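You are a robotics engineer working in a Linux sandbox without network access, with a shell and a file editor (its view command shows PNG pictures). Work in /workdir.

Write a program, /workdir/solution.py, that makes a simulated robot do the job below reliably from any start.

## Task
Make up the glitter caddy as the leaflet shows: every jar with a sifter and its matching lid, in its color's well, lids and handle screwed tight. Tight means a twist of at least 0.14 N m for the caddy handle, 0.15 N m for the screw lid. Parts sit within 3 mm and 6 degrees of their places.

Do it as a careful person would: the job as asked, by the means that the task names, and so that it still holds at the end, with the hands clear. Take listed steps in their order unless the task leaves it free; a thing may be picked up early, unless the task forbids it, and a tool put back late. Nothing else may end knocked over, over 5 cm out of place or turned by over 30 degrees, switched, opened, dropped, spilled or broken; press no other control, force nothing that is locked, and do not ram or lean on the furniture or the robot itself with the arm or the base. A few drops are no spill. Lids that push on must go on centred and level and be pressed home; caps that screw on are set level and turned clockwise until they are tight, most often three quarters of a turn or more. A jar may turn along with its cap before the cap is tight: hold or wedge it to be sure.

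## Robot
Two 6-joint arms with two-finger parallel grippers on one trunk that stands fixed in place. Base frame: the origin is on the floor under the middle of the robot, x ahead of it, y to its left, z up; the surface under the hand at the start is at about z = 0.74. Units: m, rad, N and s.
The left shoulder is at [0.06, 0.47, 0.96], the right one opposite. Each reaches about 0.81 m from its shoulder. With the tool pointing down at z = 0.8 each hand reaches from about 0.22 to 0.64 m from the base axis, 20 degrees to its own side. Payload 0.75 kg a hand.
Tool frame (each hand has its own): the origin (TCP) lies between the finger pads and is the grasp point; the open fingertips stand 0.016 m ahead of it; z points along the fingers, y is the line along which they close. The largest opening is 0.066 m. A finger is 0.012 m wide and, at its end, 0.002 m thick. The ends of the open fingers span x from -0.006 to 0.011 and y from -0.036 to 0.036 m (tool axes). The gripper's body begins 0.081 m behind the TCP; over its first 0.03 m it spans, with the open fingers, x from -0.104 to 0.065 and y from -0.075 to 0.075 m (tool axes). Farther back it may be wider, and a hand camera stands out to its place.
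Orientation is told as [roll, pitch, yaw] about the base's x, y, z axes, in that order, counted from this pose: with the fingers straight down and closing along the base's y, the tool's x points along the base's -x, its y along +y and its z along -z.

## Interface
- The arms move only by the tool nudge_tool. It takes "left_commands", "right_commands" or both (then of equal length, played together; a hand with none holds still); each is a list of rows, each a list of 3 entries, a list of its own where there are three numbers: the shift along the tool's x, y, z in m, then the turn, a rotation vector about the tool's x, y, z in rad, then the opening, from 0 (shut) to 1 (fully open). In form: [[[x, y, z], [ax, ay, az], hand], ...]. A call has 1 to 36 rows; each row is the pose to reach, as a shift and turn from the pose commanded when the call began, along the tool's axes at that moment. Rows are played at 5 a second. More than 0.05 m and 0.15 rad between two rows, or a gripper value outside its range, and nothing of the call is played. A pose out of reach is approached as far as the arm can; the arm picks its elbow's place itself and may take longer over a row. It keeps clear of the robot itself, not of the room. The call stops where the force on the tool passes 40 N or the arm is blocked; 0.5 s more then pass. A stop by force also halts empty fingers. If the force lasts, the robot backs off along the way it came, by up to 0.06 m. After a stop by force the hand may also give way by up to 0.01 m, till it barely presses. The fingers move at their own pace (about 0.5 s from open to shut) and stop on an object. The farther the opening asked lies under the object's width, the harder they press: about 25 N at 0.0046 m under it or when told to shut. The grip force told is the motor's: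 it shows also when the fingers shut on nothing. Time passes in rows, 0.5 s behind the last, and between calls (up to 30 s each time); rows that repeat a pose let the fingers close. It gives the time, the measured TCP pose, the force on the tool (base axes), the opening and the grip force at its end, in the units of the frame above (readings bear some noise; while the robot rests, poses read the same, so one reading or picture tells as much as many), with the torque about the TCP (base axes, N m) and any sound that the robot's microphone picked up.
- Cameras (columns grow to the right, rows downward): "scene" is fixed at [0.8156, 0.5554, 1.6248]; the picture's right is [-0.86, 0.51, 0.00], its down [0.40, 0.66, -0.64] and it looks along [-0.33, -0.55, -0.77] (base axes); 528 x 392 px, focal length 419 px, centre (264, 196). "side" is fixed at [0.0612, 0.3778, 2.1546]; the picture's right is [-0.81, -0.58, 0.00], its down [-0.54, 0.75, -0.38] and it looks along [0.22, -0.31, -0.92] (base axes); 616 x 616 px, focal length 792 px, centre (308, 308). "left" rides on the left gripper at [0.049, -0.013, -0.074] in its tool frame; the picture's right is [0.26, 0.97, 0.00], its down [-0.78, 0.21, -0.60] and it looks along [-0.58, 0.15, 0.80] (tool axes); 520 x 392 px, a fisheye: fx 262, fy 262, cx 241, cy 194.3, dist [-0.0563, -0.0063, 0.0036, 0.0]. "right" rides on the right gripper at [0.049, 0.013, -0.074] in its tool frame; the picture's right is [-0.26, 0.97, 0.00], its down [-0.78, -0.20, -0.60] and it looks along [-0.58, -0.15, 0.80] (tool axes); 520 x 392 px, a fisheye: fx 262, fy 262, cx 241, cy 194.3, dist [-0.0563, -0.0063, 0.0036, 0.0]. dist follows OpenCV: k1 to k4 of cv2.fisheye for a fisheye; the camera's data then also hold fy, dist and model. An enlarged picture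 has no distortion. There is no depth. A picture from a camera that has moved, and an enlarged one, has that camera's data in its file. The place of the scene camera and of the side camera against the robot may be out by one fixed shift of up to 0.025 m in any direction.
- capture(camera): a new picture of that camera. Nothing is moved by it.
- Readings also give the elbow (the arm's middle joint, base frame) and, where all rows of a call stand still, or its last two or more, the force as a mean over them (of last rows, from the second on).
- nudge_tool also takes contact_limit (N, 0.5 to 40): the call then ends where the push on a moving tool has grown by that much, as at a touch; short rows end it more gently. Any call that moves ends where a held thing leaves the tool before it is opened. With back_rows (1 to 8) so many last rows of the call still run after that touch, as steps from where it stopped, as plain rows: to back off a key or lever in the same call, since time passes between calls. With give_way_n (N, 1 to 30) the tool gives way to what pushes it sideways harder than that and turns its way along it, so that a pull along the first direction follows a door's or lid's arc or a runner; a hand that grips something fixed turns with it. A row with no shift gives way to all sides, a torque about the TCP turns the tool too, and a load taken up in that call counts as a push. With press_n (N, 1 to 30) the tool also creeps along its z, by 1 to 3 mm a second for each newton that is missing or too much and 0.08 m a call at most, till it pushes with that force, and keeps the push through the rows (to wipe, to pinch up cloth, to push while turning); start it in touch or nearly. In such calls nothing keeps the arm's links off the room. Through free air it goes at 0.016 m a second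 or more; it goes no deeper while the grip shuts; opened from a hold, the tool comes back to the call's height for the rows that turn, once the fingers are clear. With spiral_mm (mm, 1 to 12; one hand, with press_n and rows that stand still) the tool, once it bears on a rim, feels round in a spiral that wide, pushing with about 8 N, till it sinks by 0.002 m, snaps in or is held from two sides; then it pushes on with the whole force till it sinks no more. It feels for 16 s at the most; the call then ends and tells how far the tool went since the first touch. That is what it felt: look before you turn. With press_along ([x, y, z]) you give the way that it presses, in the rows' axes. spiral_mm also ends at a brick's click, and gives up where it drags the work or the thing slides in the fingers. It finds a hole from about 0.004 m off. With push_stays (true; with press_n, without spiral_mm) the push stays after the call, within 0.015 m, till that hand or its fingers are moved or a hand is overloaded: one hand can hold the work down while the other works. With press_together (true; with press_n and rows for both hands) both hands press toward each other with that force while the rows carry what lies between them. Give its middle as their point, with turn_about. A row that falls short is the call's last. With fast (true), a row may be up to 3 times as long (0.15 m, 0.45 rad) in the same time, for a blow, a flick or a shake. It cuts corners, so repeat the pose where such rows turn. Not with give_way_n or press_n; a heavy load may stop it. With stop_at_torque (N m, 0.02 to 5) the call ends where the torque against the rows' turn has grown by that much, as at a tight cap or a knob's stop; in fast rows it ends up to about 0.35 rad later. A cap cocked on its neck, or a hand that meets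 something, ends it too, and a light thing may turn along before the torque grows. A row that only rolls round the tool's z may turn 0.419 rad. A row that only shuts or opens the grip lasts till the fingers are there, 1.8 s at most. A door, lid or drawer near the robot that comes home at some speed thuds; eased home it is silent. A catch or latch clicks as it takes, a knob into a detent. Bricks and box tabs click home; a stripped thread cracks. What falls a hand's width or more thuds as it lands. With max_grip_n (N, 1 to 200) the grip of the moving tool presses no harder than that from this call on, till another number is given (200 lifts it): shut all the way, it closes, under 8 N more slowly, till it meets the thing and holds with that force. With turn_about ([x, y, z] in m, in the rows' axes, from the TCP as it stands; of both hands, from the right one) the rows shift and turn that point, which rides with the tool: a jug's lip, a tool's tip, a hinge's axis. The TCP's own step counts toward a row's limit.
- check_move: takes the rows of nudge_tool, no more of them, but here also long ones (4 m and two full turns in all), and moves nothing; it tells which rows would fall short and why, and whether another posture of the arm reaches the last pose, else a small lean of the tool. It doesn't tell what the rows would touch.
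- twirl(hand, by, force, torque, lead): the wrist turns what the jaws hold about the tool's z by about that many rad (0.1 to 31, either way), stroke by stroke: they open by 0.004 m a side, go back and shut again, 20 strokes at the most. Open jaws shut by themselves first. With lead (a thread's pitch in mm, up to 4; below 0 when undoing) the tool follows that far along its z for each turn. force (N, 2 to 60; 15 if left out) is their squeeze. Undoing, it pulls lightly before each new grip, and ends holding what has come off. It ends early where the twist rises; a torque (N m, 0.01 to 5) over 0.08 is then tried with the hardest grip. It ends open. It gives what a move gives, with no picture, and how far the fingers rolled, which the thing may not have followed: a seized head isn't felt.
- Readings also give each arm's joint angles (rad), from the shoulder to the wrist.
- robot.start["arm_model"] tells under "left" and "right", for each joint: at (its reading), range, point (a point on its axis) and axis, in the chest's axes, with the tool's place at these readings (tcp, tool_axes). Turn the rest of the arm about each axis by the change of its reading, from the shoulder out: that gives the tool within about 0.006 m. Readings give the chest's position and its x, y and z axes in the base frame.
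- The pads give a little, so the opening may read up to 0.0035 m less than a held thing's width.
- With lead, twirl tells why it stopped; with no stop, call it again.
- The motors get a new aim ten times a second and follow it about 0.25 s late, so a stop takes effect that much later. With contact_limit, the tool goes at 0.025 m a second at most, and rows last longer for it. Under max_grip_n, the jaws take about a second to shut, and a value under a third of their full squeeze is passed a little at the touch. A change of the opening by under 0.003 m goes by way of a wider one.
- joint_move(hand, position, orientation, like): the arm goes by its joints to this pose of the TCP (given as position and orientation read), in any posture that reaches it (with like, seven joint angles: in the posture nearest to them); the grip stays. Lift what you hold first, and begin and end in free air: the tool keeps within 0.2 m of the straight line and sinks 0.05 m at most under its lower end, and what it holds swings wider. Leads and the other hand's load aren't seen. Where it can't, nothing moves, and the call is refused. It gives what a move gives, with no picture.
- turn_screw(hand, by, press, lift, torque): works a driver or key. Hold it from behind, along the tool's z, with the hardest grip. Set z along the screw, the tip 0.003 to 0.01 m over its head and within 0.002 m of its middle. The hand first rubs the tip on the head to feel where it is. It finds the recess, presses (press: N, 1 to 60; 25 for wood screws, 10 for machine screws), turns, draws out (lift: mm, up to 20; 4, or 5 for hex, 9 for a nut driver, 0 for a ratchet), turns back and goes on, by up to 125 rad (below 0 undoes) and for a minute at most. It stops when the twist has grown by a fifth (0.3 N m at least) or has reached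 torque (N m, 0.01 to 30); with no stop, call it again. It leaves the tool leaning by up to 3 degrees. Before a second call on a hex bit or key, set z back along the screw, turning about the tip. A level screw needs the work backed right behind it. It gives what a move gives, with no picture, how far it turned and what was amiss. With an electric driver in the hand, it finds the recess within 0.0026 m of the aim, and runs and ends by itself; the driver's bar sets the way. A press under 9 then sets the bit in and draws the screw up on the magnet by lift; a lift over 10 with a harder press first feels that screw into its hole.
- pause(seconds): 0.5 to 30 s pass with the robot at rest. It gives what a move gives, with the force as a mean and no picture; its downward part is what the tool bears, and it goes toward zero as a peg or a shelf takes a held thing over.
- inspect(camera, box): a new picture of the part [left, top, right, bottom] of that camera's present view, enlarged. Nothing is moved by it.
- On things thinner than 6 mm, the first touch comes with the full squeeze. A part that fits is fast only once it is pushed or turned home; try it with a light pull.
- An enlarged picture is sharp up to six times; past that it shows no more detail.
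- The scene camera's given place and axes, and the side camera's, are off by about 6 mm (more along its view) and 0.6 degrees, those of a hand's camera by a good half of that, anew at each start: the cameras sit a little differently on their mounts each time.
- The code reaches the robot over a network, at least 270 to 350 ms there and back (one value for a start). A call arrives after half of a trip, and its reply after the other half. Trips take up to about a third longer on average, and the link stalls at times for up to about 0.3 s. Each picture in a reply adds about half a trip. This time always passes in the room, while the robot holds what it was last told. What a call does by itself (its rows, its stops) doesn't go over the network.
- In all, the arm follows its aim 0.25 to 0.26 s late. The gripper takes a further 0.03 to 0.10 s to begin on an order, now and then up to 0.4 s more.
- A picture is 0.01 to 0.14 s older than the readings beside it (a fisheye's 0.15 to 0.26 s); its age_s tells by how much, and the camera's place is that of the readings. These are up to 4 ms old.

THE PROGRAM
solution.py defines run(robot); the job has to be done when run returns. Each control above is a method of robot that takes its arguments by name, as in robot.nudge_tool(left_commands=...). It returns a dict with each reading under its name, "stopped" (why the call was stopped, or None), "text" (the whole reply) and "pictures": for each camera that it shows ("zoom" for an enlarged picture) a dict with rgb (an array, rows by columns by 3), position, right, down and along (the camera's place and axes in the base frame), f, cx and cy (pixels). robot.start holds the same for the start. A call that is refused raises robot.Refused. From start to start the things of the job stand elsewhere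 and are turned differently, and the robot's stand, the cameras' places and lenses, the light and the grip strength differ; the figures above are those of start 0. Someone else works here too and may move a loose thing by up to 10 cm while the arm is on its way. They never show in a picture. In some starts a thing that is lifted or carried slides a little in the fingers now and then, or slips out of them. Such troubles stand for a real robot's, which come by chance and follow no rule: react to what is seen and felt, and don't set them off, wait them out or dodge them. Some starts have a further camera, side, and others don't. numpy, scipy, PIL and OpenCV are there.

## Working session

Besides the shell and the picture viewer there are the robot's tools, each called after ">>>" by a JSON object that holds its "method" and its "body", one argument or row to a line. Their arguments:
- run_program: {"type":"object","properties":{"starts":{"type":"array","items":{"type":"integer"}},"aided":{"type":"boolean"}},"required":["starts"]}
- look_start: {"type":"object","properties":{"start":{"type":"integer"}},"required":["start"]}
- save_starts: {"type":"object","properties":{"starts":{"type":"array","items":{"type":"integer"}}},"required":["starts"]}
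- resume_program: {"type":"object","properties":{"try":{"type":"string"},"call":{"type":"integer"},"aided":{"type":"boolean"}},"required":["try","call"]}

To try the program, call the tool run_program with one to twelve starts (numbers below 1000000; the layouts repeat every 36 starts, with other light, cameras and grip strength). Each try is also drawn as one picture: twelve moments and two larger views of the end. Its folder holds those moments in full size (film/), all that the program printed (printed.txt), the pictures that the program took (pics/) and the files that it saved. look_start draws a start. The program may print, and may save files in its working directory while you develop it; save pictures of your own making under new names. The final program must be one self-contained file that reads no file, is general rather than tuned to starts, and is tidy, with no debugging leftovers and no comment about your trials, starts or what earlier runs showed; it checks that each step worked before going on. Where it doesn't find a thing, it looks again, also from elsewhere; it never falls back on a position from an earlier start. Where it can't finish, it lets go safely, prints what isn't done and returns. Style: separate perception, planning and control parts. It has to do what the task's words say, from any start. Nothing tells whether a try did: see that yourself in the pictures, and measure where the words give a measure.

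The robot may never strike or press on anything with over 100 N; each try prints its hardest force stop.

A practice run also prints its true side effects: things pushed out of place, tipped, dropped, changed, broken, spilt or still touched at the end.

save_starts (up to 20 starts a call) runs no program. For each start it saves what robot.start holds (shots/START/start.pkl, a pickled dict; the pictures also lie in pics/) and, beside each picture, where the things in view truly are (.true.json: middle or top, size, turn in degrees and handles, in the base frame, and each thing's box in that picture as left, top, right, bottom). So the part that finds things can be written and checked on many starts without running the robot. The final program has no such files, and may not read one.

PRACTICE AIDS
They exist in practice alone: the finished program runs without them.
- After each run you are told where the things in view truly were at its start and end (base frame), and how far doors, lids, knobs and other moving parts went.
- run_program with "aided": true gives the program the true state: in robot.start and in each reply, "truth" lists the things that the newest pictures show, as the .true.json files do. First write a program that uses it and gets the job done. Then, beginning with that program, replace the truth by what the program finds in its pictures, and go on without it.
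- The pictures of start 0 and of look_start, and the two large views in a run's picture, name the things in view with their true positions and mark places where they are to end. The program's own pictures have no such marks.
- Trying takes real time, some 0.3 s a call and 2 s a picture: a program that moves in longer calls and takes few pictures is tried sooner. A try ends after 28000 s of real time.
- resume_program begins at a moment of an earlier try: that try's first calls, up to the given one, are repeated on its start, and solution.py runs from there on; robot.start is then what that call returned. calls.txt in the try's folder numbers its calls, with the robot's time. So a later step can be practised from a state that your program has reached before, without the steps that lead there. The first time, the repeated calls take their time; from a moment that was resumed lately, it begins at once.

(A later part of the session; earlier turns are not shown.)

```bash
cd /workdir && cat src/38_locate.py src/44_calibration.py src/50_chain.py
```

```text
# ======================================================================
# Perception: where a part is
# ======================================================================

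SEEN = {JAR: 0.4, SIFTER: 0.52, LID: 0.6, HANDLE: 0.42}  # the least support of a loose part
PLAIN = {JAR: 0.6, SIFTER: 0.7, LID: 0.74, HANDLE: 0.55}  # with this much, nothing else is tried
HELD = 0.28  # the least support of a part in the fingers' shade


def views_of(views, spot):
    """The sharpest few of the views that show a spot."""
    ring = spot + 0.012 * circle(6)
    showing = [view for view in views if view.shows_clearly(view.project(ring)).mean() > 0.6]
    return sorted(showing, key=lambda view: norm(view.pose.p - spot) / view.f)[:4]


def fit_loose(part, views, world, spot):
    """The pose of a loose part near a spot: upright, tilted on the mat's edge, or any other way up."""
    shape, best = part.shape, Fit(Pose(p=spot), 0.0, 0.0)
    rise = 0.028 * world.over_caddy(spot)

    def refined(pose, tilt):
        fit = fit_edges(views, part.edges, pose, freedom(0.005, 0.002, tilt, tilt), (0.007, 0.005, 0.003))
        fit.support -= world.doubt(part, fit.pose)
        return fit

    for tilts, count in (((0.0,), 1), ((0.25, 0.55), 4), ((0.9, 1.55, 2.7, math.pi), 6)) if views else ():
        axes = [leaning(tilt, way) for tilt in tilts for way in circle(1 + round(22 * math.sin(tilt)))]
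        starts = [world.rest(part, axis, spot - shape.bulk * axis).raised(1.2 * rise) for axis in axes]
        rough = [search(views, part.edges, start, around(0.016, rise, 0.004), 0.002, 1)[0] for start in starts]
        fits = [refined(pose, 0.15 * (count > 1)) for _, pose in sorted(rough, key=lambda entry: -entry[0])[:count]]
        best = max([best, *fits], key=lambda fit: fit.worth)
        if best.support > PLAIN[shape] and (count > 1 or not world.on_edge(part, best.pose)):
            break
    return best


def fit_near(views, edges_from, start, spread, steps):
    """The best fit at a pose or, where the pictures say so, at one of the steps away from it."""
    def merit(fit):
        step = np.r_[fit.pose.p - start.p, np.cross(start.z, fit.pose.z)]
        surprise = np.sum(np.linalg.lstsq(np.transpose(spread), step, rcond=None)[0] ** 2)
        return (fit.support - 0.2) * fit.length / max(fits[0].length, 0.05) - 0.008 * min(surprise, 10)

    starts = [start] + [fit.pose for fit in search(views, edges_from, start, steps, 0.0006, 4)]
    fits = [fit_edges(views, edges_from, pose, spread, (0.0035, 0.002)) for pose in starts]
    return max(fits, key=merit)


def centred(hold, shape):
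    """A part's pose in the tool's frame once the closing fingers have squared it up."""
    axis = unit(hold.z * [1, 0, 1])
    return Pose.along(axis, hold @ (UP * shape.grip) * [1, 0, 1] - shape.grip * axis)


def fit_held(part, view, tool, hold):
    """Where a part sits between the fingers; it may have slid, sunk, or swung about the pads."""
    start, closing = tool @ hold, tool.R[:, 1]
    shifts = np.c_[tool.R.T, np.zeros((3, 3))] * [[0.002], [0.001], [0.002]]
    turns = np.array([0.06 * closing, (0.05 if part.shape is HANDLE else 0.015) * np.cross(closing, start.z)])
    spread = np.r_[shifts, np.c_[np.cross(turns, start.p - tool @ PAD), turns]]
    sinking = 0.002 * unit(closing * closing[2] - UP)
    slips = lattice((np.r_[np.cross(sinking, closing), 0, 0, 0], -5, 5), (spread[3], -7, 7),
                    (np.r_[sinking, 0, 0, 0], -4, int(min(0.034, 0.75 * part.shape.length) / 0.002)))
    return fit_near([view], part.edges, start, spread, slips)


def unhidden(edges_from, pose, covers):
    """A model's edges without what the covering parts hide of it at about this pose."""
    def edges(eye):
        left = edges_from(eye)
        for cover in covers:
            left = [edge.clear_of(eye, cover.shape, pose.inverse() @ cover.pose) for edge in left]
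        return left
    return edges


class World:
    """What is known of the table, the caddy and the parts."""

    def __init__(self):
        self.jars = [Part(JAR, colour, colour) for colour in COLOURS]
        self.sifters = [Part(SIFTER, "white", colour) for colour in COLOURS]
        self.lids = [Part(LID, colour, colour) for colour in COLOURS]
        self.handle = Part(HANDLE, "brown")
        self.parts = [*self.lids, *self.jars, *self.sifters, self.handle]
        self.caddy = self.mat = None
        self.clutter = np.zeros(Grid.SHAPE)

    @property
    def loose(self):
        return [part for part in self.parts if part.pose and not part.placed]

    def others(self, *without):
        return [part for part in self.parts if part.pose and part not in without]

    def under(self, part):
        """The parts that this one goes on, the lowest first."""
        shapes = {SIFTER: (JAR,), LID: (JAR, SIFTER)}.get(part.shape, ())
        return [other for other in self.parts if other.well == part.well and other.shape in shapes]

    def seat(self, part):
        """Where a part belongs."""
        if self.under(part):
            base = self.under(part)[0].pose.p
        else:
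            base = self.caddy @ well_centre(part.well) if part.well else self.caddy.p
        return Pose(p=base + UP * part.shape.seat)

    def move_caddy(self, pose):
        for part in self.parts:
            if part.placed:
                part.pose = pose @ self.caddy.inverse() @ part.pose
        self.caddy = pose

    def clouds(self, *without):
        middles = [np.zeros(3), *map(well_centre, COLOURS)]
        caddy = [PETAL.skin(0.002) + middle - UP * CADDY_HEIGHT / 2 for middle in middles]
        caddy += [STUD.skin(0.002) + UP * STUD.length / 2] * (STUD not in without)
        return [self.caddy @ cloud for cloud in caddy] + [part.cloud for part in self.others(*without)]

    def heights(self, *without):
        """The top of the ground, the caddy or a part over each cell."""
        heights, points = self.mat.ground.copy(), np.concatenate(self.clouds(*without))
        np.maximum.at(heights, Grid.index(points), points[:, 2])
        return heights

    def covers(self, point, *without):
        """The parts near enough to hide something at this point."""
        return [part for part in self.others(*without) if norm(level(part.pose.p - point)) < 0.16]

    def edges(self, part):
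        """The edges of a part that its neighbours and, for a jar, its well leave in sight."""
        covers = self.covers(part.pose.p, part, *self.under(part))
        if part.shape is JAR and norm(part.pose.p - self.seat(part).p) < 0.02:
            covers.append(Part(PETAL, None, pose=Pose(p=self.caddy @ well_centre(part.well) - UP * CADDY_HEIGHT / 2)))
        return unhidden(part.edges, part.pose, covers)

    def rest(self, part, axis, point):
        """The pose of a part that stands on the ground with this axis, its middle over the point."""
        shape = part.shape
        low = point + shape.radius * unit(level(axis)) * axis[2] - axis * shape.length / 2 * abs(axis[2])
        return Pose.along(axis, [*point[:2], Grid.at(self.mat.ground, low) + shape.depth(axis)])

    def on_edge(self, part, pose):
        return -part.shape.radius - 0.01 < Grid.at(self.mat.margin, pose.p) < 0.008

    def doubt(self, part, pose):
        """How much speaks against a part resting at this pose, in terms of support."""
        skin = pose @ part.shape.skin(0.005)
        gap = np.min(skin[:, 2] - Grid.at(self.mat.ground, skin))
        afloat = max(-gap, 0.0 if self.over_caddy(pose.p) else gap)
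        overhanging = 0.004 - part.shape.body[0, 0] < Grid.at(self.mat.margin, pose.p) < -0.003
        unsteady = overhanging if pose.z[2] > 0.9999 else not self.on_edge(part, pose)
        return 20 * max(0.0, afloat - 0.005) + 0.04 * unsteady + 0.06 * (pose.z[2] < -0.5)

    def over_caddy(self, point):
        return norm(level(point - self.caddy.p)) < CADDY_RADIUS

    def find_parts(self, views):
        """Forgets the loose parts that the views show to be gone, and looks for all that are missing."""
        for part in self.loose:
            fit = fit_edges(views_of(views, part.spot), self.edges(part), part.pose, freedom(0.002, 0.001), (0.005, 0.003))
            if fit.visible > 0.8 and fit.support < 0.7 * SEEN:
                part.pose = None
        missing = [part for part in self.parts if not part.pose]
        spots = find_spots(views, sorted({part.paint for part in missing}), self.caddy.p) if missing else {}

        @cache
        def fit_at(shape, paint, rank):
            return fit_loose(Part(shape, paint), views_of(views, spots[paint][rank]), self, spots[paint][rank])

        for part, on_caddy in itertools.product(missing, (False, True)):
            ranks = [rank for rank, spot in enumerate(spots[part.paint])
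                     if not part.pose and self.over_caddy(spot) == on_caddy and self._vacant(part, spot)]
            fits = []
            for rank in ranks[:5 if part.shape is SIFTER else 3]:
                fit = fit_at(part.shape, part.paint, rank)
                if fit.support > SEEN[part.shape] + 0.08 * on_caddy and fit.visible > 0.9 and self._vacant(part, fit.pose.p):
                    fits.append(fit)
                    if fit.support > PLAIN[part.shape]:
                        break
            if fits:
                part.pose = max(fits, key=lambda fit: fit.worth).pose

    def _vacant(self, part, point):
        """Whether a part can be at this point: in the open, and not where another is known to be."""
        in_the_open = Grid.at(self.mat.openness, point) > (0.1 if part.shape is HANDLE else 0.3) or self.over_caddy(point)
        return (in_the_open and all(norm(level(point - other.spot)) > 0.028 for other in self.loose)
                and all(norm(point - other.pose.p) > 0.014 for other in self.others() if other.placed))


# ======================================================================
# Perception: where the hands and their cameras truly are
# ======================================================================

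SIGHTING_NOISE = np.r_[[0.0004] * 3, [0.003] * 3]


class HandEye:
    """An arm's joint offsets and the seat of its camera on the gripper."""

    SPREAD = np.r_[[0.01] * 3, [0.06] * 3, 0.003, 0.003, 0.006, [0.005] * 3]

    def __init__(self, chain):
        self.chain = chain
        self.errors = np.zeros(12)
        self.cast = np.zeros(2)
        self.mounts = []

    @property
    def offsets(self):
        return self.errors[:6]

    @property
    def mount(self):
        """The camera's pose in the tool's frame."""
        return Pose().stepped(np.median(self.mounts, axis=0)).stepped(self.errors[6:])

    def view(self, picture, motors):
        view = View(picture, cast=self.cast)
        view.eye, view.picture, view.motors = self, picture, motors
        view.told_mount = self.chain.forward(motors).inverse() @ view.pose
        self.mounts.append(Pose().step_to(view.told_mount))
        view.pose = self.camera(view, self.errors)
        return view

    def corrected(self, view):
        """An earlier view with what is known of the errors now."""
        return self.view(view.picture, view.motors)

    def balance(self, views):
        """Takes the camera's colour cast from how it shows the mat."""
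        samples = []
        for view in views:
            tint = np.dstack(chroma(view.levels)) - MAT_CHROMA
            grey = np.all(np.abs(tint) < [0.09, 0.13], axis=2) & (view.rgb.min(axis=2) > 80) & (view.rgb.max(axis=2) < 190)
            samples.append(tint[grey] + view.cast)
        self.cast = np.median(np.concatenate(samples + [[self.cast]]), axis=0)

    def camera(self, view, errors):
        return self.chain.forward(view.motors + errors[:6]) @ view.told_mount.stepped(errors[6:])

    def sensitivity(self, joints, point):
        """How each error shifts and turns a thing seen at this point."""
        tool, axes, pivots = self.chain.links(joints)
        camera = tool @ self.mount
        axes = np.r_[axes, np.zeros((3, 3)), camera.R.T]
        shifts = np.cross(axes, point - np.r_[pivots, [camera.p] * 6])
        shifts[6:9] = camera.R.T
        return np.r_[shifts.T, axes.T]


def calibrate(eyes, sightings):
    """Sets the eyes' errors so that all sightings (view, caddy's pose in the camera) agree.

    Returns the caddy's pose and by how far each sighting misses it."""
    first = sightings[0][0].pose @ sightings[0][1]
    flat = Pose(rotation(UP * bearing(first.R[:, 0])), [*first.p[:2], MAT_TOP + CADDY_HEIGHT])

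    def errors_of(values):
        return {eye: values[6 + 12 * i:18 + 12 * i] * HandEye.SPREAD for i, eye in enumerate(eyes)}

    def residuals(values):
        caddy, errors = flat.stepped(values[:6] * 0.01), errors_of(values)
        misses = [caddy.step_to(view.eye.camera(view, errors[view.eye]) @ seen) / SIGHTING_NOISE for view, seen in sightings]
        return np.r_[np.ravel(misses), values[2:5] * [3, 10, 10], values[6:]]

    start = np.r_[np.zeros(6), np.ravel([eye.errors / HandEye.SPREAD for eye in eyes])]
    values = least_squares(residuals, start, loss="soft_l1", f_scale=2.0, ftol=1e-5).x
    for eye, errors in errors_of(values).items():
        eye.errors = errors
    caddy = flat.stepped(values[:6] * 0.01 * [1, 1, 1, 0, 0, 1])
    return caddy, [norm((view.eye.camera(view, view.eye.errors) @ seen).p - caddy.p) for view, seen in sightings]


# ======================================================================
# Planning: the arm's kinematics
# ======================================================================

class Chain:
    """Waist, shoulder, elbow and a roll-pitch-roll wrist, sized from the robot's own model."""

    TOOL_IN_WRIST = np.array([[0.0, 0.0, 1.0], [0.0, 1.0, 0.0], [-1.0, 0.0, 0.0]])

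    def __init__(self, model, chest):
        moving = [0, 1, 3, 4, 5, 6]
        at, points = np.array(model["at"])[moving], np.array(model["point"])[moving]
        upper = points[2] - points[1]
        self.shoulder = points[1] + chest
        self.upper = norm(upper)
        self.fore = norm(points[4] - points[2])
        self.hand = norm(model["tcp"] - points[4])
        self.handedness = model["axis"][0][2]
        self.crank = math.atan2(upper[2], upper @ heading(self.handedness * at[0])) + at[1]
        self.limits = np.array(model["range"])[moving] + [0.1, -0.1]
        self.limits[3] = (-1.9, 1.9)
        self.limits[4, 0] = 0.25

    def links(self, joints):
        """The tool's pose, and each joint's axis and a point on it."""
        R, axes = np.eye(3), []
        for index, angle in zip((2, 1, 1, 0, 1, 0), joints - [0, 0, math.pi / 2, 0, 0, 0]):
            axes.append(R[:, index])
            R = R @ rotation(np.eye(3)[index] * angle)
        rise = self.crank - joints[1]
        elbow = self.shoulder + self.upper * (math.cos(rise) * heading(joints[0]) + math.sin(rise) * UP)
        wrist = elbow + self.fore * axes[3]
        tool = Pose(R @ self.TOOL_IN_WRIST, wrist + self.hand * axes[5])
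        return tool, np.array(axes), np.array([self.shoulder, self.shoulder, elbow, wrist, wrist, wrist])

    def forward(self, joints):
        return self.links(joints)[0]

    def stretch(self, pose):
        """The wrist's distance from the shoulder, as a share of the arm's length."""
        return norm(pose.p - self.hand * pose.z - self.shoulder) / (self.upper + self.fore)

    def inverse(self, pose):
        """The joint angles for a pose, whether or not they are allowed."""
        x, y, z = pose.p - self.hand * pose.z - self.shoulder
        span = min(math.hypot(x, y, z), self.upper + self.fore - 1e-6)
        at_shoulder = math.acos(min(1.0, (self.upper**2 + span**2 - self.fore**2) / (2 * self.upper * span)))
        at_elbow = math.acos(min(1.0, (self.upper**2 + self.fore**2 - span**2) / (2 * self.upper * self.fore)))
        waist, rise = math.atan2(y, x), math.atan2(z, math.hypot(x, y)) + at_shoulder
        droop = math.pi - at_elbow - rise
        M = (rotation(UP * waist) @ rotation([0, droop, 0])).T @ pose.R @ self.TOOL_IN_WRIST.T
        return np.array([waist, self.crank - rise, droop - self.crank + rise + math.pi / 2,
                         math.atan2(M[1, 0], -M[2, 0]), math.acos(min(1.0, M[0, 0])), math.atan2(M[0, 1], M[0, 2])])

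    def reaches(self, pose):
        if not 0.25 < self.stretch(pose) < 0.975:
            return False
        joints = self.inverse(pose)
        return bool(np.all((joints > self.limits[:, 0]) & (joints < self.limits[:, 1])))

    def nearest(self, pose):
        """The pose, drawn in toward the shoulder where it is out of reach."""
        wrist = pose.p - self.hand * pose.z - self.shoulder
        limit = math.sqrt(max((0.975 * (self.upper + self.fore)) ** 2 - wrist[2] ** 2, 0.01))
        return pose.shifted(unit(level(wrist)) * min(0.0, limit - norm(wrist[:2])))

    def line(self, start, end):
        """Joint angles along the straight line between two poses."""
        step = start.step_to(end)
        count = 1 + int(max(norm(step[:3]) / 0.012, norm(step[3:]) / 0.1))
        return [self.inverse(start.toward(end, (i + 1) / count)) for i in range(count)]


def joint_steps(start, end, step):
    return list(np.linspace(start, end, 2 + int(np.max(np.abs(end - start) / step)))[1:])
```

```bash
cd /workdir && cat src/60_plan.py src/70_arm.py
```

```text
# ======================================================================
# Planning: grasps, places and paths
# ======================================================================

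SCREWING_SIDE, HELPING_SIDE = SIDES = "right", "left"
STATION_REACH = 0.505  # from the screwing arm's shoulder to the caddy's stud
FULL_GAP = 0.066
PAD = np.array([0.0, 0.0, 0.009])  # where the pads' ends bear, in the tool's frame
LIFT = 0.06
SLANTS = np.radians([0, 10, -10, 20, -20, 30, -30, 38, -38, 46, -46, 55, -55, 65, -65, 80, -80, 95, -95, 135, -135])
SEATING_SLANT = {JAR: np.radians([-21, 39]), SIFTER: np.radians([-11, 31]), LID: (-0.01, 0.01), HANDLE: (-0.01, 0.01)}
ROOM_TO_GRASP, ROOM_TO_LEAVE = 0.009, 0.005


@cache
def gripper_points(gap):
    """Points on the gripper's skin, with a margin round its body."""
    z = np.array([16, 10, 3, -5, -14, -24, -38, -50, -65])
    half_width = np.interp(-z, [-16, 50, 65], [7, 28, 24])
    thickness = np.interp(-z, [-16, 38], [2.5, 23])
    fingers = [np.c_[1.5 + edge * half_width, side * (gap * 500 + depth * thickness), z]
               for edge in (-1, 0, 1) for side in (-1, 1) for depth in (0, 1)]
    rail = itertools.product((-25, 0, 25), range(-80, 81, 16), (-74, -105))
    camera = itertools.product((40, 70), (-25, 0, 25), (-64, -90))
    housing = itertools.product((-115, -95, -75, -55, -35), (-36, -12, 12, 36), (-99, -150))
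    wrist = itertools.product((-35, 35), (-35, 0, 35), (-150, -200))
    return np.concatenate(fingers + [list(box) for box in (rail, camera, housing, wrist)]) / 1000


def holding(shape, slant):
    """A part's pose in the tool's frame when the fingers lean against its axis by the slant."""
    R = rotation([0, slant, 0]) @ np.diag([1.0, -1.0, -1.0])
    return Pose(R, PAD - R[:, 2] * shape.grip)


def open_gap(shape, room):
    return min(FULL_GAP, 2 * (shape.radius + room))


def brought_to(tool, hold, goal):
    """The tool's pose, least changed, in which what it holds has the goal's place and axis."""
    return Pose(rotation_onto((tool @ hold).z, goal.z) @ (tool @ hold).R, goal.p) @ hold.inverse()


class Obstacles:
    """Height maps of all that stands on the table, grown by a margin."""

    def __init__(self, world, *without, across=0.003, above=0.0015):
        self.sure, self.unsure = (cv2.dilate(layer, Grid.disc(across)) + above for layer in (world.heights(*without), world.clutter))

    @classmethod
    def for_travel(cls, world, load):
        """With wide margins, and wherever someone may have pushed a loose part since it was seen."""
        obstacles = cls(world, load, across=0.018, above=0.015)
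        for part in world.loose:
            if part is not load:
                near = Grid.distances(part.pose.p) < 0.125
                obstacles.sure[near] = np.maximum(obstacles.sure[near], part.cloud[:, 2].max() + 0.01)
        return obstacles

    def cost(self, points):
        """About 1 for a solid collision; less for a graze, or where clutter only may be."""
        index, z = Grid.index(points), points[..., 2]
        sure = np.clip((self.sure[index] - z) / 0.004, 0, 1)
        unsure = np.clip((self.unsure[index] - z) / 0.008, 0, 1) * np.interp(z, [0.77, 0.84], [0.8, 0.2])
        return float(sure.max() + unsure.max() + sure.mean() + unsure.mean())


@dataclass
class Stance:
    cost: float
    tool: Pose


def best_stance(chain, pose, hold, gap, obstacles, roll=0.0):
    """The best way round a part's axis for the hand to hold it at this pose, if there is one."""
    stances, points = [], gripper_points(gap)
    for turn in np.arange(24) * math.pi / 12:
        tool = pose @ Pose(rotation(UP * turn)) @ hold.inverse()
        if tool.z[2] < -0.25 and chain.reaches(tool) and chain.reaches(tool.raised(LIFT)):
            joints = chain.inverse(tool)
            if abs(joints[5]) < 2.7:
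                cloud = tool @ points
                strain = 8 * max(0.0, chain.stretch(tool) - 0.93) + 0.1 * abs(joints[3]) + 0.04 * abs(joints[5] - roll)
                stances.append(Stance(10 * obstacles.cost(np.r_[cloud, cloud - 0.03 * tool.z]) + strain + (1 + tool.z[2]), tool))
    return min(stances, key=lambda stance: stance.cost, default=None)


@dataclass
class Transfer:
    """One arm takes a part at the grasp and brings it to the goal."""
    cost: float
    side: str
    grasp: Pose
    slant: float
    goal: Pose
    seats: bool


class Planner:
    TOLERABLE = 5.0

    def __init__(self, world, chains):
        self.world, self.chains = world, chains

    def release(self, part, side, hold, goal, obstacles, roll=0.0):
        return best_stance(self.chains[side], goal, hold, open_gap(part.shape, ROOM_TO_LEAVE), obstacles, roll)

    def transfer(self, part, keep_out=None):
        """The next move of a part: to its seat if one grasp does it, else to a better spot on the mat.

        With keep_out (points), it only moves away from those."""
        world, shape = self.world, part.shape
        around = Obstacles(world, part)
        grasps = {(side, slant): best_stance(chain, part.pose, holding(shape, slant), open_gap(shape, ROOM_TO_GRASP), around)
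                  for side, chain in self.chains.items() for slant in SLANTS}
        grasps = {key: stance for key, stance in grasps.items() if stance}

        def options(goal, keys, extra, obstacles=around):
            for side, slant in keys:
                release = self.release(part, side, holding(shape, slant), goal, obstacles)
                if release:
                    cost = grasps[side, slant].cost + release.cost + 0.5 * abs(slant) + extra
                    yield Transfer(cost, side, grasps[side, slant].tool, slant, goal, seats=not extra)

        def stages():
            if keep_out is None:
                low, high = SEATING_SLANT[shape]
                yield options(world.seat(part), [key for key in grasps if low < key[1] < high], 0.0,
                              Obstacles(world, part, *world.under(part)))
            spots = self._free_spots(part, keep_out)
            for cost, spot in spots:
                yield options(world.rest(part, UP, spot), grasps, 1.5 + cost)
            for cost, spot in spots if part.pose.z[2] < 0.8 else ():
                for side, chain in self.chains.items():
                    lying = world.rest(part, unit(np.cross(UP, spot - chain.shoulder)), spot)
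                    yield options(lying, [key for key in grasps if key[0] == side], 4.0 + cost)

        found = []
        for count, stage in enumerate(stages()):
            found += stage
            if count % 5 == 0 and any(option.cost < self.TOLERABLE - 2 * option.seats for option in found):
                break
        return min(found, key=lambda option: option.cost, default=None)

    def put_down(self, part, side, hold):
        """A free spot, upright or else lying, for a part that is in the hand."""
        obstacles = Obstacles(self.world, part)
        for axis in (UP, *circle(4), -UP):
            for _, spot in self._free_spots(part):
                goal = self.world.rest(part, axis, spot)
                release = self.release(part, side, hold, goal, obstacles)
                if release and release.cost < self.TOLERABLE:
                    return goal
        return None

    def _free_spots(self, part, keep_out=None):
        """Roomy spots on the mat with their costs, those first that the screwing arm reaches best."""
        taken = (self.world.heights(part) > MAT_TOP + 0.002) | (self.world.clutter > 0)
        room = ndimage.distance_transform_edt(~taken) * Grid.CELL
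        for point in [self.world.caddy.p] if keep_out is None else keep_out:
            room = np.minimum(room, Grid.distances(point) - CADDY_RADIUS - 0.01)
        reach = Grid.distances(self.chains[SCREWING_SIDE].shoulder)
        costs = 20 * np.maximum(0.06 - room, 0) + 6 * np.maximum(reach - 0.53, 0) + Grid.distances(part.pose.p)
        costs[(room < 0.036) | (self.world.mat.margin < 0.028)] = np.inf
        spots = []
        while len(spots) < 30 and np.isfinite(costs.min()):
            cell = np.unravel_index(costs.argmin(), costs.shape)
            spots.append((costs[cell], Grid.POINTS[cell]))
            costs[Grid.distances(Grid.POINTS[cell]) < 0.05] = np.inf
        return spots

    def caddy_track(self):
        """Points from the caddy to where one hand reaches every well from straight above."""
        world, helper = self.world, self.chains[HELPING_SIDE]
        allowed = (Grid.distances(self.chains[SCREWING_SIDE].shoulder) < STATION_REACH) & (world.mat.margin > 0.08)
        clear = ndimage.distance_transform_edt(world.clutter == 0) * Grid.CELL

        def cost(track):
            return (norm(level(track[-1] - helper.shoulder)) + 0.02 * len(self.in_the_way(track))
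                    + max(0.0, CADDY_RADIUS - Grid.at(world.mat.margin, track[-1]))
                    + 3 * max(0.0, CADDY_RADIUS + 0.01 - Grid.at(clear, track[-1])))

        stations = Grid.POINTS[::2, ::2][allowed[::2, ::2]] + UP * world.caddy.p[2]
        return min((np.linspace(world.caddy.p, station, 8) for station in stations), key=cost)

    def caddy_in_reach(self):
        return norm(level(self.world.caddy.p - self.chains[SCREWING_SIDE].shoulder)) < STATION_REACH + 0.012

    def in_the_way(self, track):
        def gap(part):
            return np.linalg.norm(level(track[:, None] - [*part.ends, part.pose.p]), axis=2).min() - CADDY_RADIUS - part.shape.radius
        return [part for part in self.world.loose if gap(part) < (0.022 if part.shape is HANDLE else 0.012)]

    def sequence(self):
        """All parts in the leaflet's order, each kind beginning with the well that is hardest to reach.

        The sifters are alike, so those near the helping arm are given the wells near it."""
        world, helper, screwer = self.world, self.chains[HELPING_SIDE].shoulder, self.chains[SCREWING_SIDE].shoulder
        jars = sorted(world.jars, key=lambda jar: -norm(world.seat(jar).p - helper))
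        sifters = sorted(world.sifters, key=lambda sifter: -norm(sifter.pose.p - helper) if sifter.pose else 0)
        for sifter, jar in zip(sifters, jars):
            sifter.well = jar.well
        lids = sorted(world.lids, key=lambda lid: -norm(world.caddy @ well_centre(lid.well) - screwer))
        return [*jars, *sifters, *lids, world.handle]


def route(chain, joints, goal, points, obstacles):
    """Joint angles from here to a pose, over what is in the way and no higher than that takes."""
    start, options = chain.forward(joints), []
    lowest = min(start.p[2], goal.p[2])
    for rise in np.arange(0, 0.3, 0.015):
        first, last = (chain.nearest(pose.raised(max(0.0, lowest + rise - pose.p[2]))) for pose in (start, goal))
        cruise = joint_steps(chain.inverse(first), chain.inverse(last), np.array([0.02, 0.03, 0.04, 0.08, 0.06, 0.15]))
        cost = obstacles.cost(np.array([chain.forward(step) @ points for step in cruise]))
        options.append((cost + 0.5 * rise, first, cruise, last))
        if cost == 0:
            break
    _, first, cruise, last = min(options, key=lambda option: option[0])
    return chain.line(start, first) + cruise + chain.line(last, goal)


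def viewpoint(chain, mount, point, distance, slant=0.2, swing=0.0):
    """A tool pose from which the hand's camera looks down at a point, no steeper than the slant."""
    aim = unit(mount.z + 1.2 * UP)
    for extra in np.arange(0, 1.2, 0.05):
        R = tool_axes(bearing(point - chain.shoulder) + swing, slant + extra - angle_between(aim, UP))
        tool = Pose(R, point - R @ (mount.p + distance * aim))
        if chain.reaches(tool):
            return tool
    return chain.nearest(Pose(tool_axes(bearing(point - chain.shoulder), 0.3), point + UP * (distance - 0.08)))


def peeping_pose(tool, mount, point, height):
    """The tool, raised by the height and shifted till its camera sees the point past what it holds."""
    camera = tool.raised(height) @ mount
    sight = tool.z + 0.45 * camera.z
    return tool.raised(height).shifted(point - camera.p - sight * (point - camera.p)[2] / sight[2])


def calibration_postures(eye, point, count):
    """Postures, high over everything, whose views of a point tell most about an arm's errors."""
    chain, mount, options = eye.chain, eye.mount, []
    for pitch, lean, roll, distance in itertools.product((0, 0.35, 0.7, 1.0), (-0.35, 0, 0.35),
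                                                         (-1.6, -0.8, 0, 0.8, 1.6), (0.22, 0.26, 0.3, 0.36)):
        R = tool_axes(bearing(point - chain.shoulder), pitch) @ rotation([lean, 0, 0]) @ rotation([0, 0, roll])
        tool = Pose(R, point - R @ (mount.p + distance * unit(mount.z + 0.6 * UP)))
        steep = unit((tool @ mount).p - point)[2] > 0.6
        high = (tool @ gripper_points(FULL_GAP))[:, 2].min() > MAT_TOP + HANDLE.length + 0.025
        if steep and high and chain.reaches(tool) and tool.p[0] < point[0] + 0.02:
            joints = chain.inverse(tool)
            gains = np.c_[eye.sensitivity(joints, point) * HandEye.SPREAD, np.diag([0.05, 0.05, 0.05, 0, 0, 0.1])]
            gains /= SIGHTING_NOISE[:, None]
            options.append((joints, gains.T @ gains))
    known, postures = np.eye(18), []
    while options and len(postures) < count:
        joints, gain = options.pop(int(np.argmax([np.linalg.slogdet(known + option[1])[1] for option in options])))
        known = known + gain
        postures.append(joints)
    return sorted(postures, key=lambda joints: joints[5])


# ======================================================================
# Control: the arms
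# ======================================================================

class Setback(Exception):
    """A step didn't work out; it can be tried again after a new look."""


class Arm:
    """Moves one hand through true poses, allowing for its joints' offsets, sag and friction."""

    ROWS_PER_CALL = 36

    def __init__(self, robot, side):
        self.robot, self.side = robot, side
        self.chain = Chain(robot.start["arm_model"][side], np.round(robot.start["chest position"], 3))
        self.eye = HandEye(self.chain)
        self.opening = 1.0
        self.command = None  # the motors' aim, unknown after a stop or a move by feel
        self.load = self.hold = None  # the part in the hand and its pose in the tool's frame
        self._read(robot.start)
        self.lens = self.eye.view(robot.start["pictures"][side], self.motors)

    @property
    def joints(self):
        return self.motors + self.eye.offsets

    @property
    def pose(self):
        return self.chain.forward(self.joints)

    def _read(self, reply):
        turn = Rotation.from_euler("xyz", reply[f"{self.side}_orientation"]).as_matrix()
        self.motors = self.chain.inverse(Pose(turn @ TOOL_DOWN, reply[f"{self.side}_position"]))
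        self.gap = reply[f"{self.side}_finger_gap"]
        self.squeeze = reply[f"{self.side}_finger_force"]
        if self.load:
            self.load.pose = self.pose @ self.hold

    def _call(self, name, **arguments):
        try:
            return getattr(self.robot, name)(**arguments)
        except self.robot.Refused as reason:
            self.command = None
            raise Setback(f"the robot refused a call: {reason}") from reason

    def _nudge(self, steps, **feel):
        """Plays rows of six numbers and returns why they were stopped, if they were."""
        rows = [[step[:3].tolist(), step[3:].tolist(), self.opening] for step in steps]
        reply = self._call("nudge_tool", **{f"{self.side}_commands": rows}, **feel)
        self._read(self._call("pause", seconds=1.0) if reply["stopped"] and not feel else reply)
        if feel or reply["stopped"] or "out of reach" in reply["text"]:
            self.command = None
        if self.load and not self.holds(self.load.shape):
            part, self.load = self.load, None
            if not part.placed:
                part.pose = None
            raise Setback(f"the {part} slipped out of the fingers")
        return reply["stopped"]

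    def _lag_limits(self, motors):
        """How far each joint trails its command while its angle rises, and while it falls."""
        load = norm((self.chain.links(motors)[2][3] - self.chain.shoulder)[:2]) / 0.52
        return (np.radians([-0.1, 1.3 * load - 0.85, 0.0, -0.12, -0.15, -0.15]),
                np.radians([0.1, 1.9 * load**2, 0.4, 0.12, 0.25, 0.1]))

    def _commands(self, path):
        """Motor commands that take up each joint's slack along a path of true joint angles."""
        motors, lag = self.motors, self.motors - self.command
        for joints in path:
            change = joints - self.eye.offsets - motors
            motors = motors + change
            slack = np.where(change > 0, *self._lag_limits(motors)) - lag
            rate = np.where(slack * change < 0, 5.0, 0.1) * np.abs(change)
            lag = lag + np.clip(slack, -rate, rate)
            yield motors - lag

    def relax(self):
        """Aims the motors so that the hand stays where it is without pushing."""
        command = self.motors - np.mean(self._lag_limits(self.motors), axis=0)
        aim, sign = self.chain.forward(command), self.chain.handedness
        reply = self._call("joint_move", hand=self.side, position=aim.p.tolist(),
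                           orientation=Rotation.from_matrix(aim.R @ TOOL_DOWN).as_euler("xyz").tolist(),
                           like=np.insert(command * [sign, 1, 1, sign, 1, sign], 2, 0.0).tolist())
        self._read(reply)
        self.command = self.motors if reply["stopped"] else command

    def follow(self, path, stride=0.04):
        """Goes through true joint angles and eases into the last."""
        if self.command is None:
            self.relax()
        stops = [self.command]
        for command in self._commands(path):
            stops += joint_steps(stops[-1], command, 0.04)
        poses = [self.chain.forward(stop) for stop in stops]
        steps = np.array([a.step_to(b) for a, b in zip(poses, poses[1:])])
        lengths = np.maximum(np.linalg.norm(steps[:, :3], axis=1) / stride, np.linalg.norm(steps[:, 3:], axis=1) / 0.135)
        marks = np.r_[0, np.cumsum(lengths + 1e-6)]
        to_go = np.r_[np.arange(0.9, marks[-1], 1.0)[::-1], [d for d in (0.35, 0.1) if d < marks[-1]], 0]
        rows = list(np.column_stack([np.interp(marks[-1] - to_go, marks, joint) for joint in np.transpose(stops)]))
        while rows:
            aim = self.chain.forward(self.command)
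            steps = [aim.step_to(self.chain.forward(row)) for row in rows[:self.ROWS_PER_CALL]]
            steps = list(itertools.takewhile(lambda step: norm(step[3:]) < 2.0, steps))
            self.command, rows = rows[len(steps) - 1], rows[len(steps):]
            stopped = self._nudge(steps)
            if self.command is None:
                raise Setback(stopped or f"a pose was out of the {self.side} arm's reach")

    def move(self, pose, stride=0.02):
        self.follow(self.chain.line(self.pose, self.chain.nearest(pose)), stride)

    def swing(self, joints):
        self.follow(joint_steps(self.joints, joints, 0.1))

    def line_up(self, pose, way, tolerance, point=PAD):
        """Creeps along a way up to a pose, till a point of the tool is on that line."""
        self.move(pose.shifted(-0.008 * way))
        for distance in (0.006, 0.004, 0.003, 0.002, 0.001, 0.0):
            if norm(np.cross(self.pose @ point - pose @ point, way)) < tolerance:
                return
            self.move(pose.shifted(-distance * way), 0.01)

    def grip(self, gap):
        self.opening = min(1.0, gap / FULL_GAP)
        self._nudge([np.zeros(6)] * 2)

    def holds(self, shape):
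        return 1.3 * shape.radius < self.gap < 2 * shape.radius + 0.002

    def let_go(self):
        if self.command is None:
            self.relax()
        part, self.load = self.load, None
        self.grip(open_gap(part.shape, ROOM_TO_LEAVE) if part else self.gap + 2 * ROOM_TO_GRASP)

    def roll_to(self, roll):
        """Rolls the open hand on the spot."""
        if self.command is None:
            self.relax()
        angles = joint_steps(0.0, roll - self.joints[5], 0.4)
        self.command = self.command + np.eye(6)[5] * angles[-1]
        self._nudge([np.eye(6)[5] * angle for angle in angles])

    def twist(self, step, press, torque):
        """Presses on the load and turns it clockwise as far as one call goes; True if the torque was met."""
        start = self.load.pose
        angles = np.r_[np.zeros(4), np.arange(step, self.chain.limits[5, 1] - 0.1 - self.motors[5], step)]
        pivot = level(self.hold.p)
        steps = [np.r_[pivot - rotation(UP * angle) @ pivot, UP * angle] for angle in angles[:self.ROWS_PER_CALL]]
        stopped = self._nudge(steps, press_n=press, stop_at_torque=torque)
        if self.load.pose.p[2] > start.p[2] + 0.005:  # the robot has backed off, with all that hangs on the thread
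            self.move(brought_to(self.pose, self.hold, start), 0.005)
        return "torque" in (stopped or "")

    def zoom(self, points, radius):
        """An enlarged picture of what lies within the radius of some points."""
        lens, points = self.lens, np.atleast_2d(points)
        lens.pose = self.pose @ self.eye.mount
        pixels, radii = lens.project(points), np.array([[radius * lens.scale(point)] for point in points])
        low, high = np.min(pixels - radii, axis=0), np.max(pixels + radii, axis=0)
        half = min(np.max(high - low), lens.height) / 2
        middle = np.clip((low + high) / 2, half, np.array([lens.width, lens.height]) - half)
        reply = self._call("inspect", camera=self.side, box=[int(v) for v in np.r_[middle - half, middle + half]])
        return self.eye.view(reply["pictures"]["zoom"], self.motors)


class Hands:
    """Both arms; only one at a time works over the table."""

    def __init__(self, robot, world):
        self.world = world
        self.arms = {side: Arm(robot, side) for side in SIDES}
        self.working = self.arms[SCREWING_SIDE]

    def take(self, side):
        for arm in self.arms.values():
            if arm.side != side:
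                self.park(arm)
        self.working = self.arms[side]
        return self.working

    def park(self, arm):
        rest = Pose(tool_axes(0.0), arm.chain.shoulder + [0.3, 0.0, 0.06])
        if norm(arm.pose.p - rest.p) > 0.03:
            self.travel(arm, rest)

    def travel(self, arm, goal):
        goal = arm.chain.nearest(goal)
        if self.world.mat is None:
            arm.swing(arm.chain.inverse(goal))
            return
        points = np.r_[gripper_points(FULL_GAP), arm.hold @ arm.load.shape.skin(0.012) if arm.load else [PAD]]
        arm.follow(route(arm.chain, arm.joints, goal, points, Obstacles.for_travel(self.world, arm.load)))
```

```bash
cd /workdir && cat src/75_scout.py src/80_work.py src/90_job.py
```

```text
# ======================================================================
# Control: looking
# ======================================================================

class Scout:
    """Takes the hands' cameras where they are needed and keeps the world up to date."""

    SWEEPS = {"right": [(0.36, -0.1), (0.36, -0.32), (0.36, -0.54), (0.63, -0.54), (0.63, -0.32), (0.63, -0.1)],
              "left": [(0.36, 0.38), (0.63, 0.38), (0.63, 0.12), (0.36, 0.12)]}

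    def __init__(self, hands, world):
        self.hands, self.world = hands, world

    def look(self, arm, point, distance, radius, slant=0.2, swing=0.0):
        arm.opening = 1.0
        self.hands.travel(arm, viewpoint(arm.chain, arm.eye.mount, point, distance, slant, swing))
        return arm.zoom(point, radius)

    def sweep(self, side, swing=0.0):
        """Pictures of all of the table on one side."""
        arm = self.hands.take(side)
        return [self.look(arm, np.array([x, y + 0.1 * swing, MAT_TOP]), 0.42, 0.23, swing=swing) for x, y in self.SWEEPS[side]]

    def get_bearings(self):
        """Finds out where the hands and their cameras truly are, and what lies where."""
        for swing in (0.0, 0.5, -0.5):
            views, sightings = [], []
            for side in SIDES:
                swept = self.sweep(side, swing)
                self.hands.working.eye.balance(swept)
                views += swept
                sightings += self._tour(self.hands.working, [view for view, _ in sightings[-1:]] or swept)
            if len(sightings) >= 10:
                self.world.caddy, misses = calibrate([arm.eye for arm in self.hands.arms.values()], sightings)
                if max(misses) < 0.002:
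                    break
        if self.world.caddy is None:
            raise Setback("the caddy wasn't found")
        views = [view.eye.corrected(view) for view in views]
        self.world.mat = Mat(views)
        self._take_stock(views)

    def _tour(self, arm, views):
        """Sightings of the caddy, which is somewhere in the views, from telling postures."""
        caddy = max(map(find_caddy, views), key=lambda fit: fit.support * fit.visible)
        sightings = []
        for joints in calibration_postures(arm.eye, caddy.pose.p, 6) if caddy.support > 0.4 else ():
            arm.swing(joints)
            for radius in (0.135, 0.3):
                view = arm.zoom(caddy.pose.p, radius)
                fit = find_caddy(view)
                if fit.support > 0.55 and fit.visible > 0.7:
                    sightings.append((view, view.pose.inverse() @ fit.pose))
                    break
        return sightings

    def _take_stock(self, views):
        self.world.find_parts(views)
        self.world.clutter = find_clutter(views, self.world.mat, self.world.clouds())

    def find(self, parts):
        """Looks all over the table, from new angles each time, till these parts are found."""
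        for swing in (0.6, -0.6, 0.0):
            if all(part.pose for part in parts):
                return
            first = self.hands.working.side
            self._take_stock([view for side in sorted(SIDES, key=lambda side: side != first) for view in self.sweep(side, swing)])

    def look_round(self, arm, point):
        """Two wider looks at the surroundings of a point."""
        self.world.find_parts([self.look(arm, point, 0.3, 0.17, slant, swing) for slant, swing in ((0.1, 0.0), (0.55, 0.5))])

    def spot(self, arm, part):
        """Makes sure from here that a loose part is about where it was thought to be, else looks for it."""
        world, last = self.world, part.spot
        edges = unhidden(part.edges, part.pose, world.covers(last, part))
        fit = fit_near([arm.zoom(part.ends, 0.04)], edges, part.pose, freedom(0.003, 0.0015, 0.03, 0.03), freedom(0.005, 0.006))
        if fit.support > SEEN[part.shape]:
            part.pose = fit.pose
            return True
        part.pose = None
        self.look_round(arm, last)
        return False

    def check_hold(self, arm, view=None):
        """Updates where the load sits between the fingers."""
        part = arm.load
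        fit = fit_held(part, view or arm.zoom(part.ends, 0.04), arm.pose, arm.hold)
        if fit.support > HELD:
            part.pose, arm.hold = fit.pose, arm.pose.inverse() @ fit.pose

    def check_caddy(self, view):
        """Follows small shifts of the caddy."""
        world = self.world
        fit = fit_near([view], unhidden(ring_edges, world.caddy, world.covers(world.caddy.p)), world.caddy,
                       freedom(0.003, 0.0003, yaw=0.04), freedom(0.005, 0, yaw=0.08))
        if fit.support < 0.4:
            raise Setback("the caddy isn't where it was")
        world.move_caddy(fit.pose)

    def find_caddy_again(self, arm):
        world = self.world
        for distance, swing in ((0.28, 0.0), (0.42, 0.6), (0.42, -0.6)):
            view = self.look(arm, world.caddy.p, distance, 0.6 * distance, swing=swing)
            rough = find_caddy(view).pose
            starts = world.caddy, Pose(rotation(UP * bearing(rough.R[:, 0])), [*rough.p[:2], world.caddy.p[2]])
            edges = unhidden(ring_edges, world.caddy, [part for part in world.parts if part.placed])
            fit = max((fit_near([view], edges, start, freedom(0.008, 0.0003, yaw=0.1), freedom(0.008, 0, yaw=0.12))
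                       for start in starts), key=lambda fit: fit.support)
            if fit.support > 0.5:
                world.move_caddy(fit.pose)
                return view
        raise Setback("the caddy wasn't found")

    def centre(self, view, part):
        """Updates where a part stands within the play of its seat."""
        edges = unhidden(part.edges, part.pose, self.world.covers(part.pose.p, part, *self.world.under(part)))
        fit = fit_near([view], edges, part.pose, freedom(0.001, 0.0003), freedom(0.0015, 0))
        if fit.support > HELD:
            part.pose = Pose(p=[*fit.pose.p[:2], part.pose.p[2]])

    def measure(self, view, part):
        """How far a part that has been let go is off its seat; it may stand high or askew."""
        edges = unhidden(part.edges, part.pose, self.world.covers(part.pose.p, part, *self.world.under(part)))
        fit = fit_near([view], edges, Pose(p=part.pose.p), freedom(0.002, 0.003, 0.04), freedom(0.003, 0.005, 0.12))
        if fit.support < HELD:
            part.pose, part.placed = None, False
            raise Setback(f"the {part} isn't where it was put")
        part.pose = fit.pose
        return self.world.seat(part).inverse() @ fit.pose


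# ======================================================================
# Control: handling the parts
# ======================================================================

@dataclass(frozen=True)
class Fitting:
    """How a part goes into its place; heights are over its seat."""
    rims: tuple  # where it lands if it is off centre
    rest: float = 0.0  # where it comes to rest without being turned
    strokes: int = 0  # of the wrist, till its thread is home
    torque: float = 0.0


FITTINGS = {JAR: Fitting((0.017,)), SIFTER: Fitting((0.0056,)),
            LID: Fitting((0.021, 0.0095), 0.005, 2, 0.15), HANDLE: Fitting((0.012,), 0.004, 5, 0.14)}


class Handler:
    """Picks parts up, sets them down or in, and screws them tight."""

    START_ROLL = -2.6

    def __init__(self, hands, world, planner, scout):
        self.hands, self.world, self.planner, self.scout = hands, world, planner, scout

    def transfer(self, part, keep_out=None):
        """Takes a part to its seat or, where one grasp can't do that, to a better spot."""
        self.scout.find([part])
        plan = part.pose and self.planner.transfer(part, keep_out)
        if not plan:
            raise Setback(f"the {part} is out of reach" if part.pose else f"the {part} wasn't found")
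        arm = self.hands.take(plan.side)
        if not self.pick(arm, part, plan):
            return
        if not plan.seats:
            self.put_down(arm, plan.goal)
        elif FITTINGS[part.shape].strokes:
            self.start_thread(arm)
        else:
            self.set_in(arm)

    def pick(self, arm, part, plan):
        """Looks at a part from close by, then grasps and lifts it; False if it isn't there."""
        arm.opening = 1.0
        self.hands.travel(arm, plan.grasp @ Pose(p=[0.02 * (plan.grasp.z[2] < -0.95), 0, -0.065]))
        if not self.scout.spot(arm, part):
            return False
        self._close_on(arm, part.shape, brought_to(plan.grasp, holding(part.shape, plan.slant), part.pose))
        arm.load, arm.hold = part, centred(arm.pose.inverse() @ part.pose, part.shape)
        arm.move(arm.pose.raised(LIFT))
        self.scout.check_hold(arm)
        return True

    def _close_on(self, arm, shape, grasp):
        if norm(arm.pose.p - grasp.p) > 0.03:
            arm.opening = open_gap(shape, ROOM_TO_GRASP) / FULL_GAP
            arm.move(grasp.shifted(-0.037 * grasp.z))
        arm.line_up(grasp.shifted(-0.001 * grasp.z), grasp.z, 0.0012)
        arm.move(grasp, 0.01)
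        arm.grip(0.0)
        if not arm.holds(shape):
            raise Setback(f"the fingers missed the {shape.name}")

    def _bring_over(self, arm, goal, height):
        """Carries the load up to the goal; returns a picture of both and the tool's pose at the goal."""
        part = arm.load
        roll = self.START_ROLL if FITTINGS[part.shape].strokes else arm.joints[5]
        stance = self.planner.release(part, arm.side, arm.hold, goal, Obstacles(self.world, part, *self.world.under(part)), roll)
        if stance is None or stance.cost > 2 * Planner.TOLERABLE:
            raise Setback(f"the {part} can't be set down as it is held")
        foot = goal.p - UP * part.shape.depth(goal.z)
        self.hands.travel(arm, peeping_pose(stance.tool, arm.eye.mount, foot, height))
        view = arm.zoom([foot, part.spot], 0.04)
        self.scout.check_hold(arm, view)
        return view, stance.tool

    def put_down(self, arm, goal):
        """Sets the load on the mat."""
        part = arm.load
        _, tool = self._bring_over(arm, goal, 0.04)
        tool = brought_to(tool, arm.hold, goal)
        arm.move(tool.raised(0.01))
        arm.move(tool.raised(-0.001), 0.006)
        self._leave(arm)
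        self.scout.spot(arm, part)

    def _leave(self, arm):
        arm.let_go()
        arm.move(arm.pose.raised(LIFT))

    def insert(self, arm):
        """Lowers the load into or onto its seat, with a new look each time that it lands on a rim."""
        world, part = self.world, arm.load
        fitting, under = FITTINGS[part.shape], world.under(part)
        top = max([other.cloud[:, 2].max() for other in world.parts if other.placed] + [world.caddy.p[2] + STUD.length])
        for shift in (np.zeros(3), np.zeros(3), *0.001 * circle(3)):
            seat = world.seat(part)
            view, tool = self._bring_over(arm, seat, top + 0.014 + part.shape.length / 2 - seat.p[2])
            if fitting.strokes and (norm(arm.hold.z[:2]) > 0.08 or norm((arm.hold @ (UP * part.shape.grip))[:2]) > 0.0045):
                raise Setback(f"the {part} sits askew in the fingers")
            self.scout.check_caddy(view)
            if under:
                self.scout.centre(view, under[-1])
                shift = shift + 0.6 * level(under[-1].pose.p - under[0].pose.p)
            if self._lower(arm, brought_to(tool, arm.hold, world.seat(part).shifted(shift))):
                return
        raise Setback(f"the {part} didn't go in")

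    def _lower(self, arm, home):
        """Lowers the load past each rim in turn; False, and back above them, if it landed on one."""
        fitting, foot = FITTINGS[arm.load.shape], arm.hold @ (-UP * arm.load.shape.length / 2)
        arm.move(home.raised(max(arm.pose.p[2] - home.p[2] - 0.004, fitting.rims[0] + 0.012)))
        arm.line_up(home.raised(fitting.rims[0] + 0.001), -UP, 0.0006, foot)
        for rim in fitting.rims:
            arm.move(home.raised(rim - 0.006), 0.005)
            if arm.pose.p[2] - home.p[2] > rim - 0.002:
                arm.move(home.raised(fitting.rims[0] + 0.01))
                return False
        if fitting.rest < fitting.rims[-1] - 0.008:
            arm.move(home.raised(fitting.rest), 0.005)
        return True

    def set_in(self, arm):
        """Puts a jar or a sifter in its place."""
        part = arm.load
        self.insert(arm)
        self._leave(arm)
        self._accept(arm, part)

    def _accept(self, arm, part):
        view = arm.zoom(part.ends, 0.05)
        self.scout.check_caddy(view)
        miss = self.scout.measure(view, part)
        if norm(miss.p[:2]) > 0.004 or miss.p[2] > 0.0028 or angle_between(miss.z, UP) > math.radians(6):
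            raise Setback(f"the {part} doesn't sit in its place")
        part.pose = Pose(p=[*part.pose.p[:2], self.world.seat(part).p[2]])
        part.placed = part.done = True

    def start_thread(self, arm):
        self.insert(arm)
        arm.load.placed = True
        arm.twist(0.145, 4.0, 0.12)
        arm.let_go()

    def tighten(self, part):
        """Runs a lid or the handle home, stroke by stroke, and twists it tight."""
        arm, fitting, snug = self.hands.take(SCREWING_SIDE), FITTINGS[part.shape], False
        for stroke in range(1, fitting.strokes + 5):
            height = self._take_anew(arm, part)
            if snug or stroke >= fitting.strokes + (0 if height < 0.0015 else 2):
                # Pressed into its well, a jar can't turn along; the press is what the grip will bear.
                press = min(16.0, 0.55 * arm.squeeze) if part.shape is LID else 4.0
                if arm.twist(0.05, press, fitting.torque + 0.035):
                    self._leave(arm)
                    self._accept(arm, part)
                    return
            else:
                snug = arm.twist(0.145, 4.0, 0.12)
            arm.let_go()
        raise Setback(f"the {part} didn't get tight")

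    def _take_anew(self, arm, part):
        """Grips a part on its thread with the wrist wound back; returns how high it still stands."""
        hold = holding(part.shape, 0.0)
        if norm(arm.pose @ hold.p - part.pose.p) < 0.02:
            arm.roll_to(self.START_ROLL)
        else:
            obstacles = Obstacles(self.world, part, *self.world.under(part))
            stance = self.planner.release(part, arm.side, hold, Pose(p=part.pose.p), obstacles, self.START_ROLL)
            if stance is None:
                raise Setback(f"the {part} is out of reach")
            self.hands.travel(arm, stance.tool.raised(0.045))
        miss = self.scout.measure(arm.zoom(part.ends, 0.036), part)
        self._close_on(arm, part.shape, brought_to(arm.pose, hold, Pose(p=part.pose.p)))
        arm.load, arm.hold = part, hold
        return miss.p[2]

    def drag_caddy(self, station):
        """Slides the caddy over the mat by its stud."""
        world, arm = self.world, self.hands.take(SCREWING_SIDE)
        stud, obstacles = Pose(p=world.caddy.p + UP * STUD.length / 2), Obstacles(world, STUD, above=0.0)
        stances = [best_stance(arm.chain, stud, holding(STUD, slant), open_gap(STUD, ROOM_TO_GRASP), obstacles) for slant in SLANTS]
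        stance = min(filter(None, stances), key=lambda stance: stance.cost, default=None)
        if stance is None:
            raise Setback("the caddy is out of reach")
        self.hands.travel(arm, stance.tool.shifted(-0.08 * stance.tool.z))
        self.scout.check_caddy(arm.zoom(world.caddy.p, CADDY_RADIUS))
        grasp = stance.tool.shifted(level(world.caddy.p - stud.p))
        self._close_on(arm, STUD, grasp)
        for share in (0.9, 1.0):
            arm.move(grasp.shifted(share * level(station - world.caddy.p)), 0.012)
        world.move_caddy(world.caddy.shifted(level(arm.pose.p - grasp.p)))
        arm.relax()
        self._leave(arm)
        self.scout.find_caddy_again(arm)

    def clear(self, arm):
        """Empties a hand after a setback, without dropping anything, and lifts it away."""
        if arm.load and not arm.load.placed:
            arm.move(arm.pose.raised(0.02))
            self.scout.check_hold(arm)
            goal = self.planner.put_down(arm.load, arm.side, arm.hold)
            if goal is None:
                raise Setback(f"there is no place to put the {arm.load} down")
            self.put_down(arm, goal)
        elif arm.opening == 0.0:
            self._leave(arm)


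# ======================================================================
# Control: the job
# ======================================================================

class Job:
    TRIES = 10  # for each part, and for the caddy

    def __init__(self, robot):
        self.world = World()
        self.hands = Hands(robot, self.world)
        self.planner = Planner(self.world, {side: arm.chain for side, arm in self.hands.arms.items()})
        self.scout = Scout(self.hands, self.world)
        self.handler = Handler(self.hands, self.world, self.planner, self.scout)
        self.tries = Counter()

    def assemble(self):
        self.scout.get_bearings()
        self.scout.find(self.world.parts)
        while not self.planner.caddy_in_reach():
            self._attempt("caddy", self._fetch_caddy)
        for part in self.planner.sequence():
            while not part.done:
                self._attempt(part, self.handler.tighten if part.placed else self.handler.transfer, part)

    def _fetch_caddy(self):
        track = self.planner.caddy_track()
        for part in self.planner.in_the_way(track):
            self.handler.transfer(part, track)
        if not self.planner.in_the_way(track):
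            self.handler.drag_caddy(track[-1])

    def _attempt(self, subject, step, *arguments):
        self.tries[subject] += 1
        if self.tries[subject] > self.TRIES:
            raise Setback(f"too many tries with the {subject}")
        try:
            step(*arguments)
        except Setback:
            self._attempt(subject, self._recover, self.hands.working)

    def _recover(self, arm):
        place = np.array([*arm.pose.p[:2], MAT_TOP])
        self.handler.clear(arm)
        if norm(level(place - self.world.caddy.p)) < 2 * CADDY_RADIUS:
            self.scout.find_caddy_again(arm)
        self.scout.look_round(arm, place)


def run(robot):
    job = Job(robot)
    try:
        job.assemble()
    except Setback as setback:
        print(f"Stopped: {setback}.")
    for arm in job.hands.arms.values():
        job.handler.clear(arm)
        job.hands.park(arm)
```

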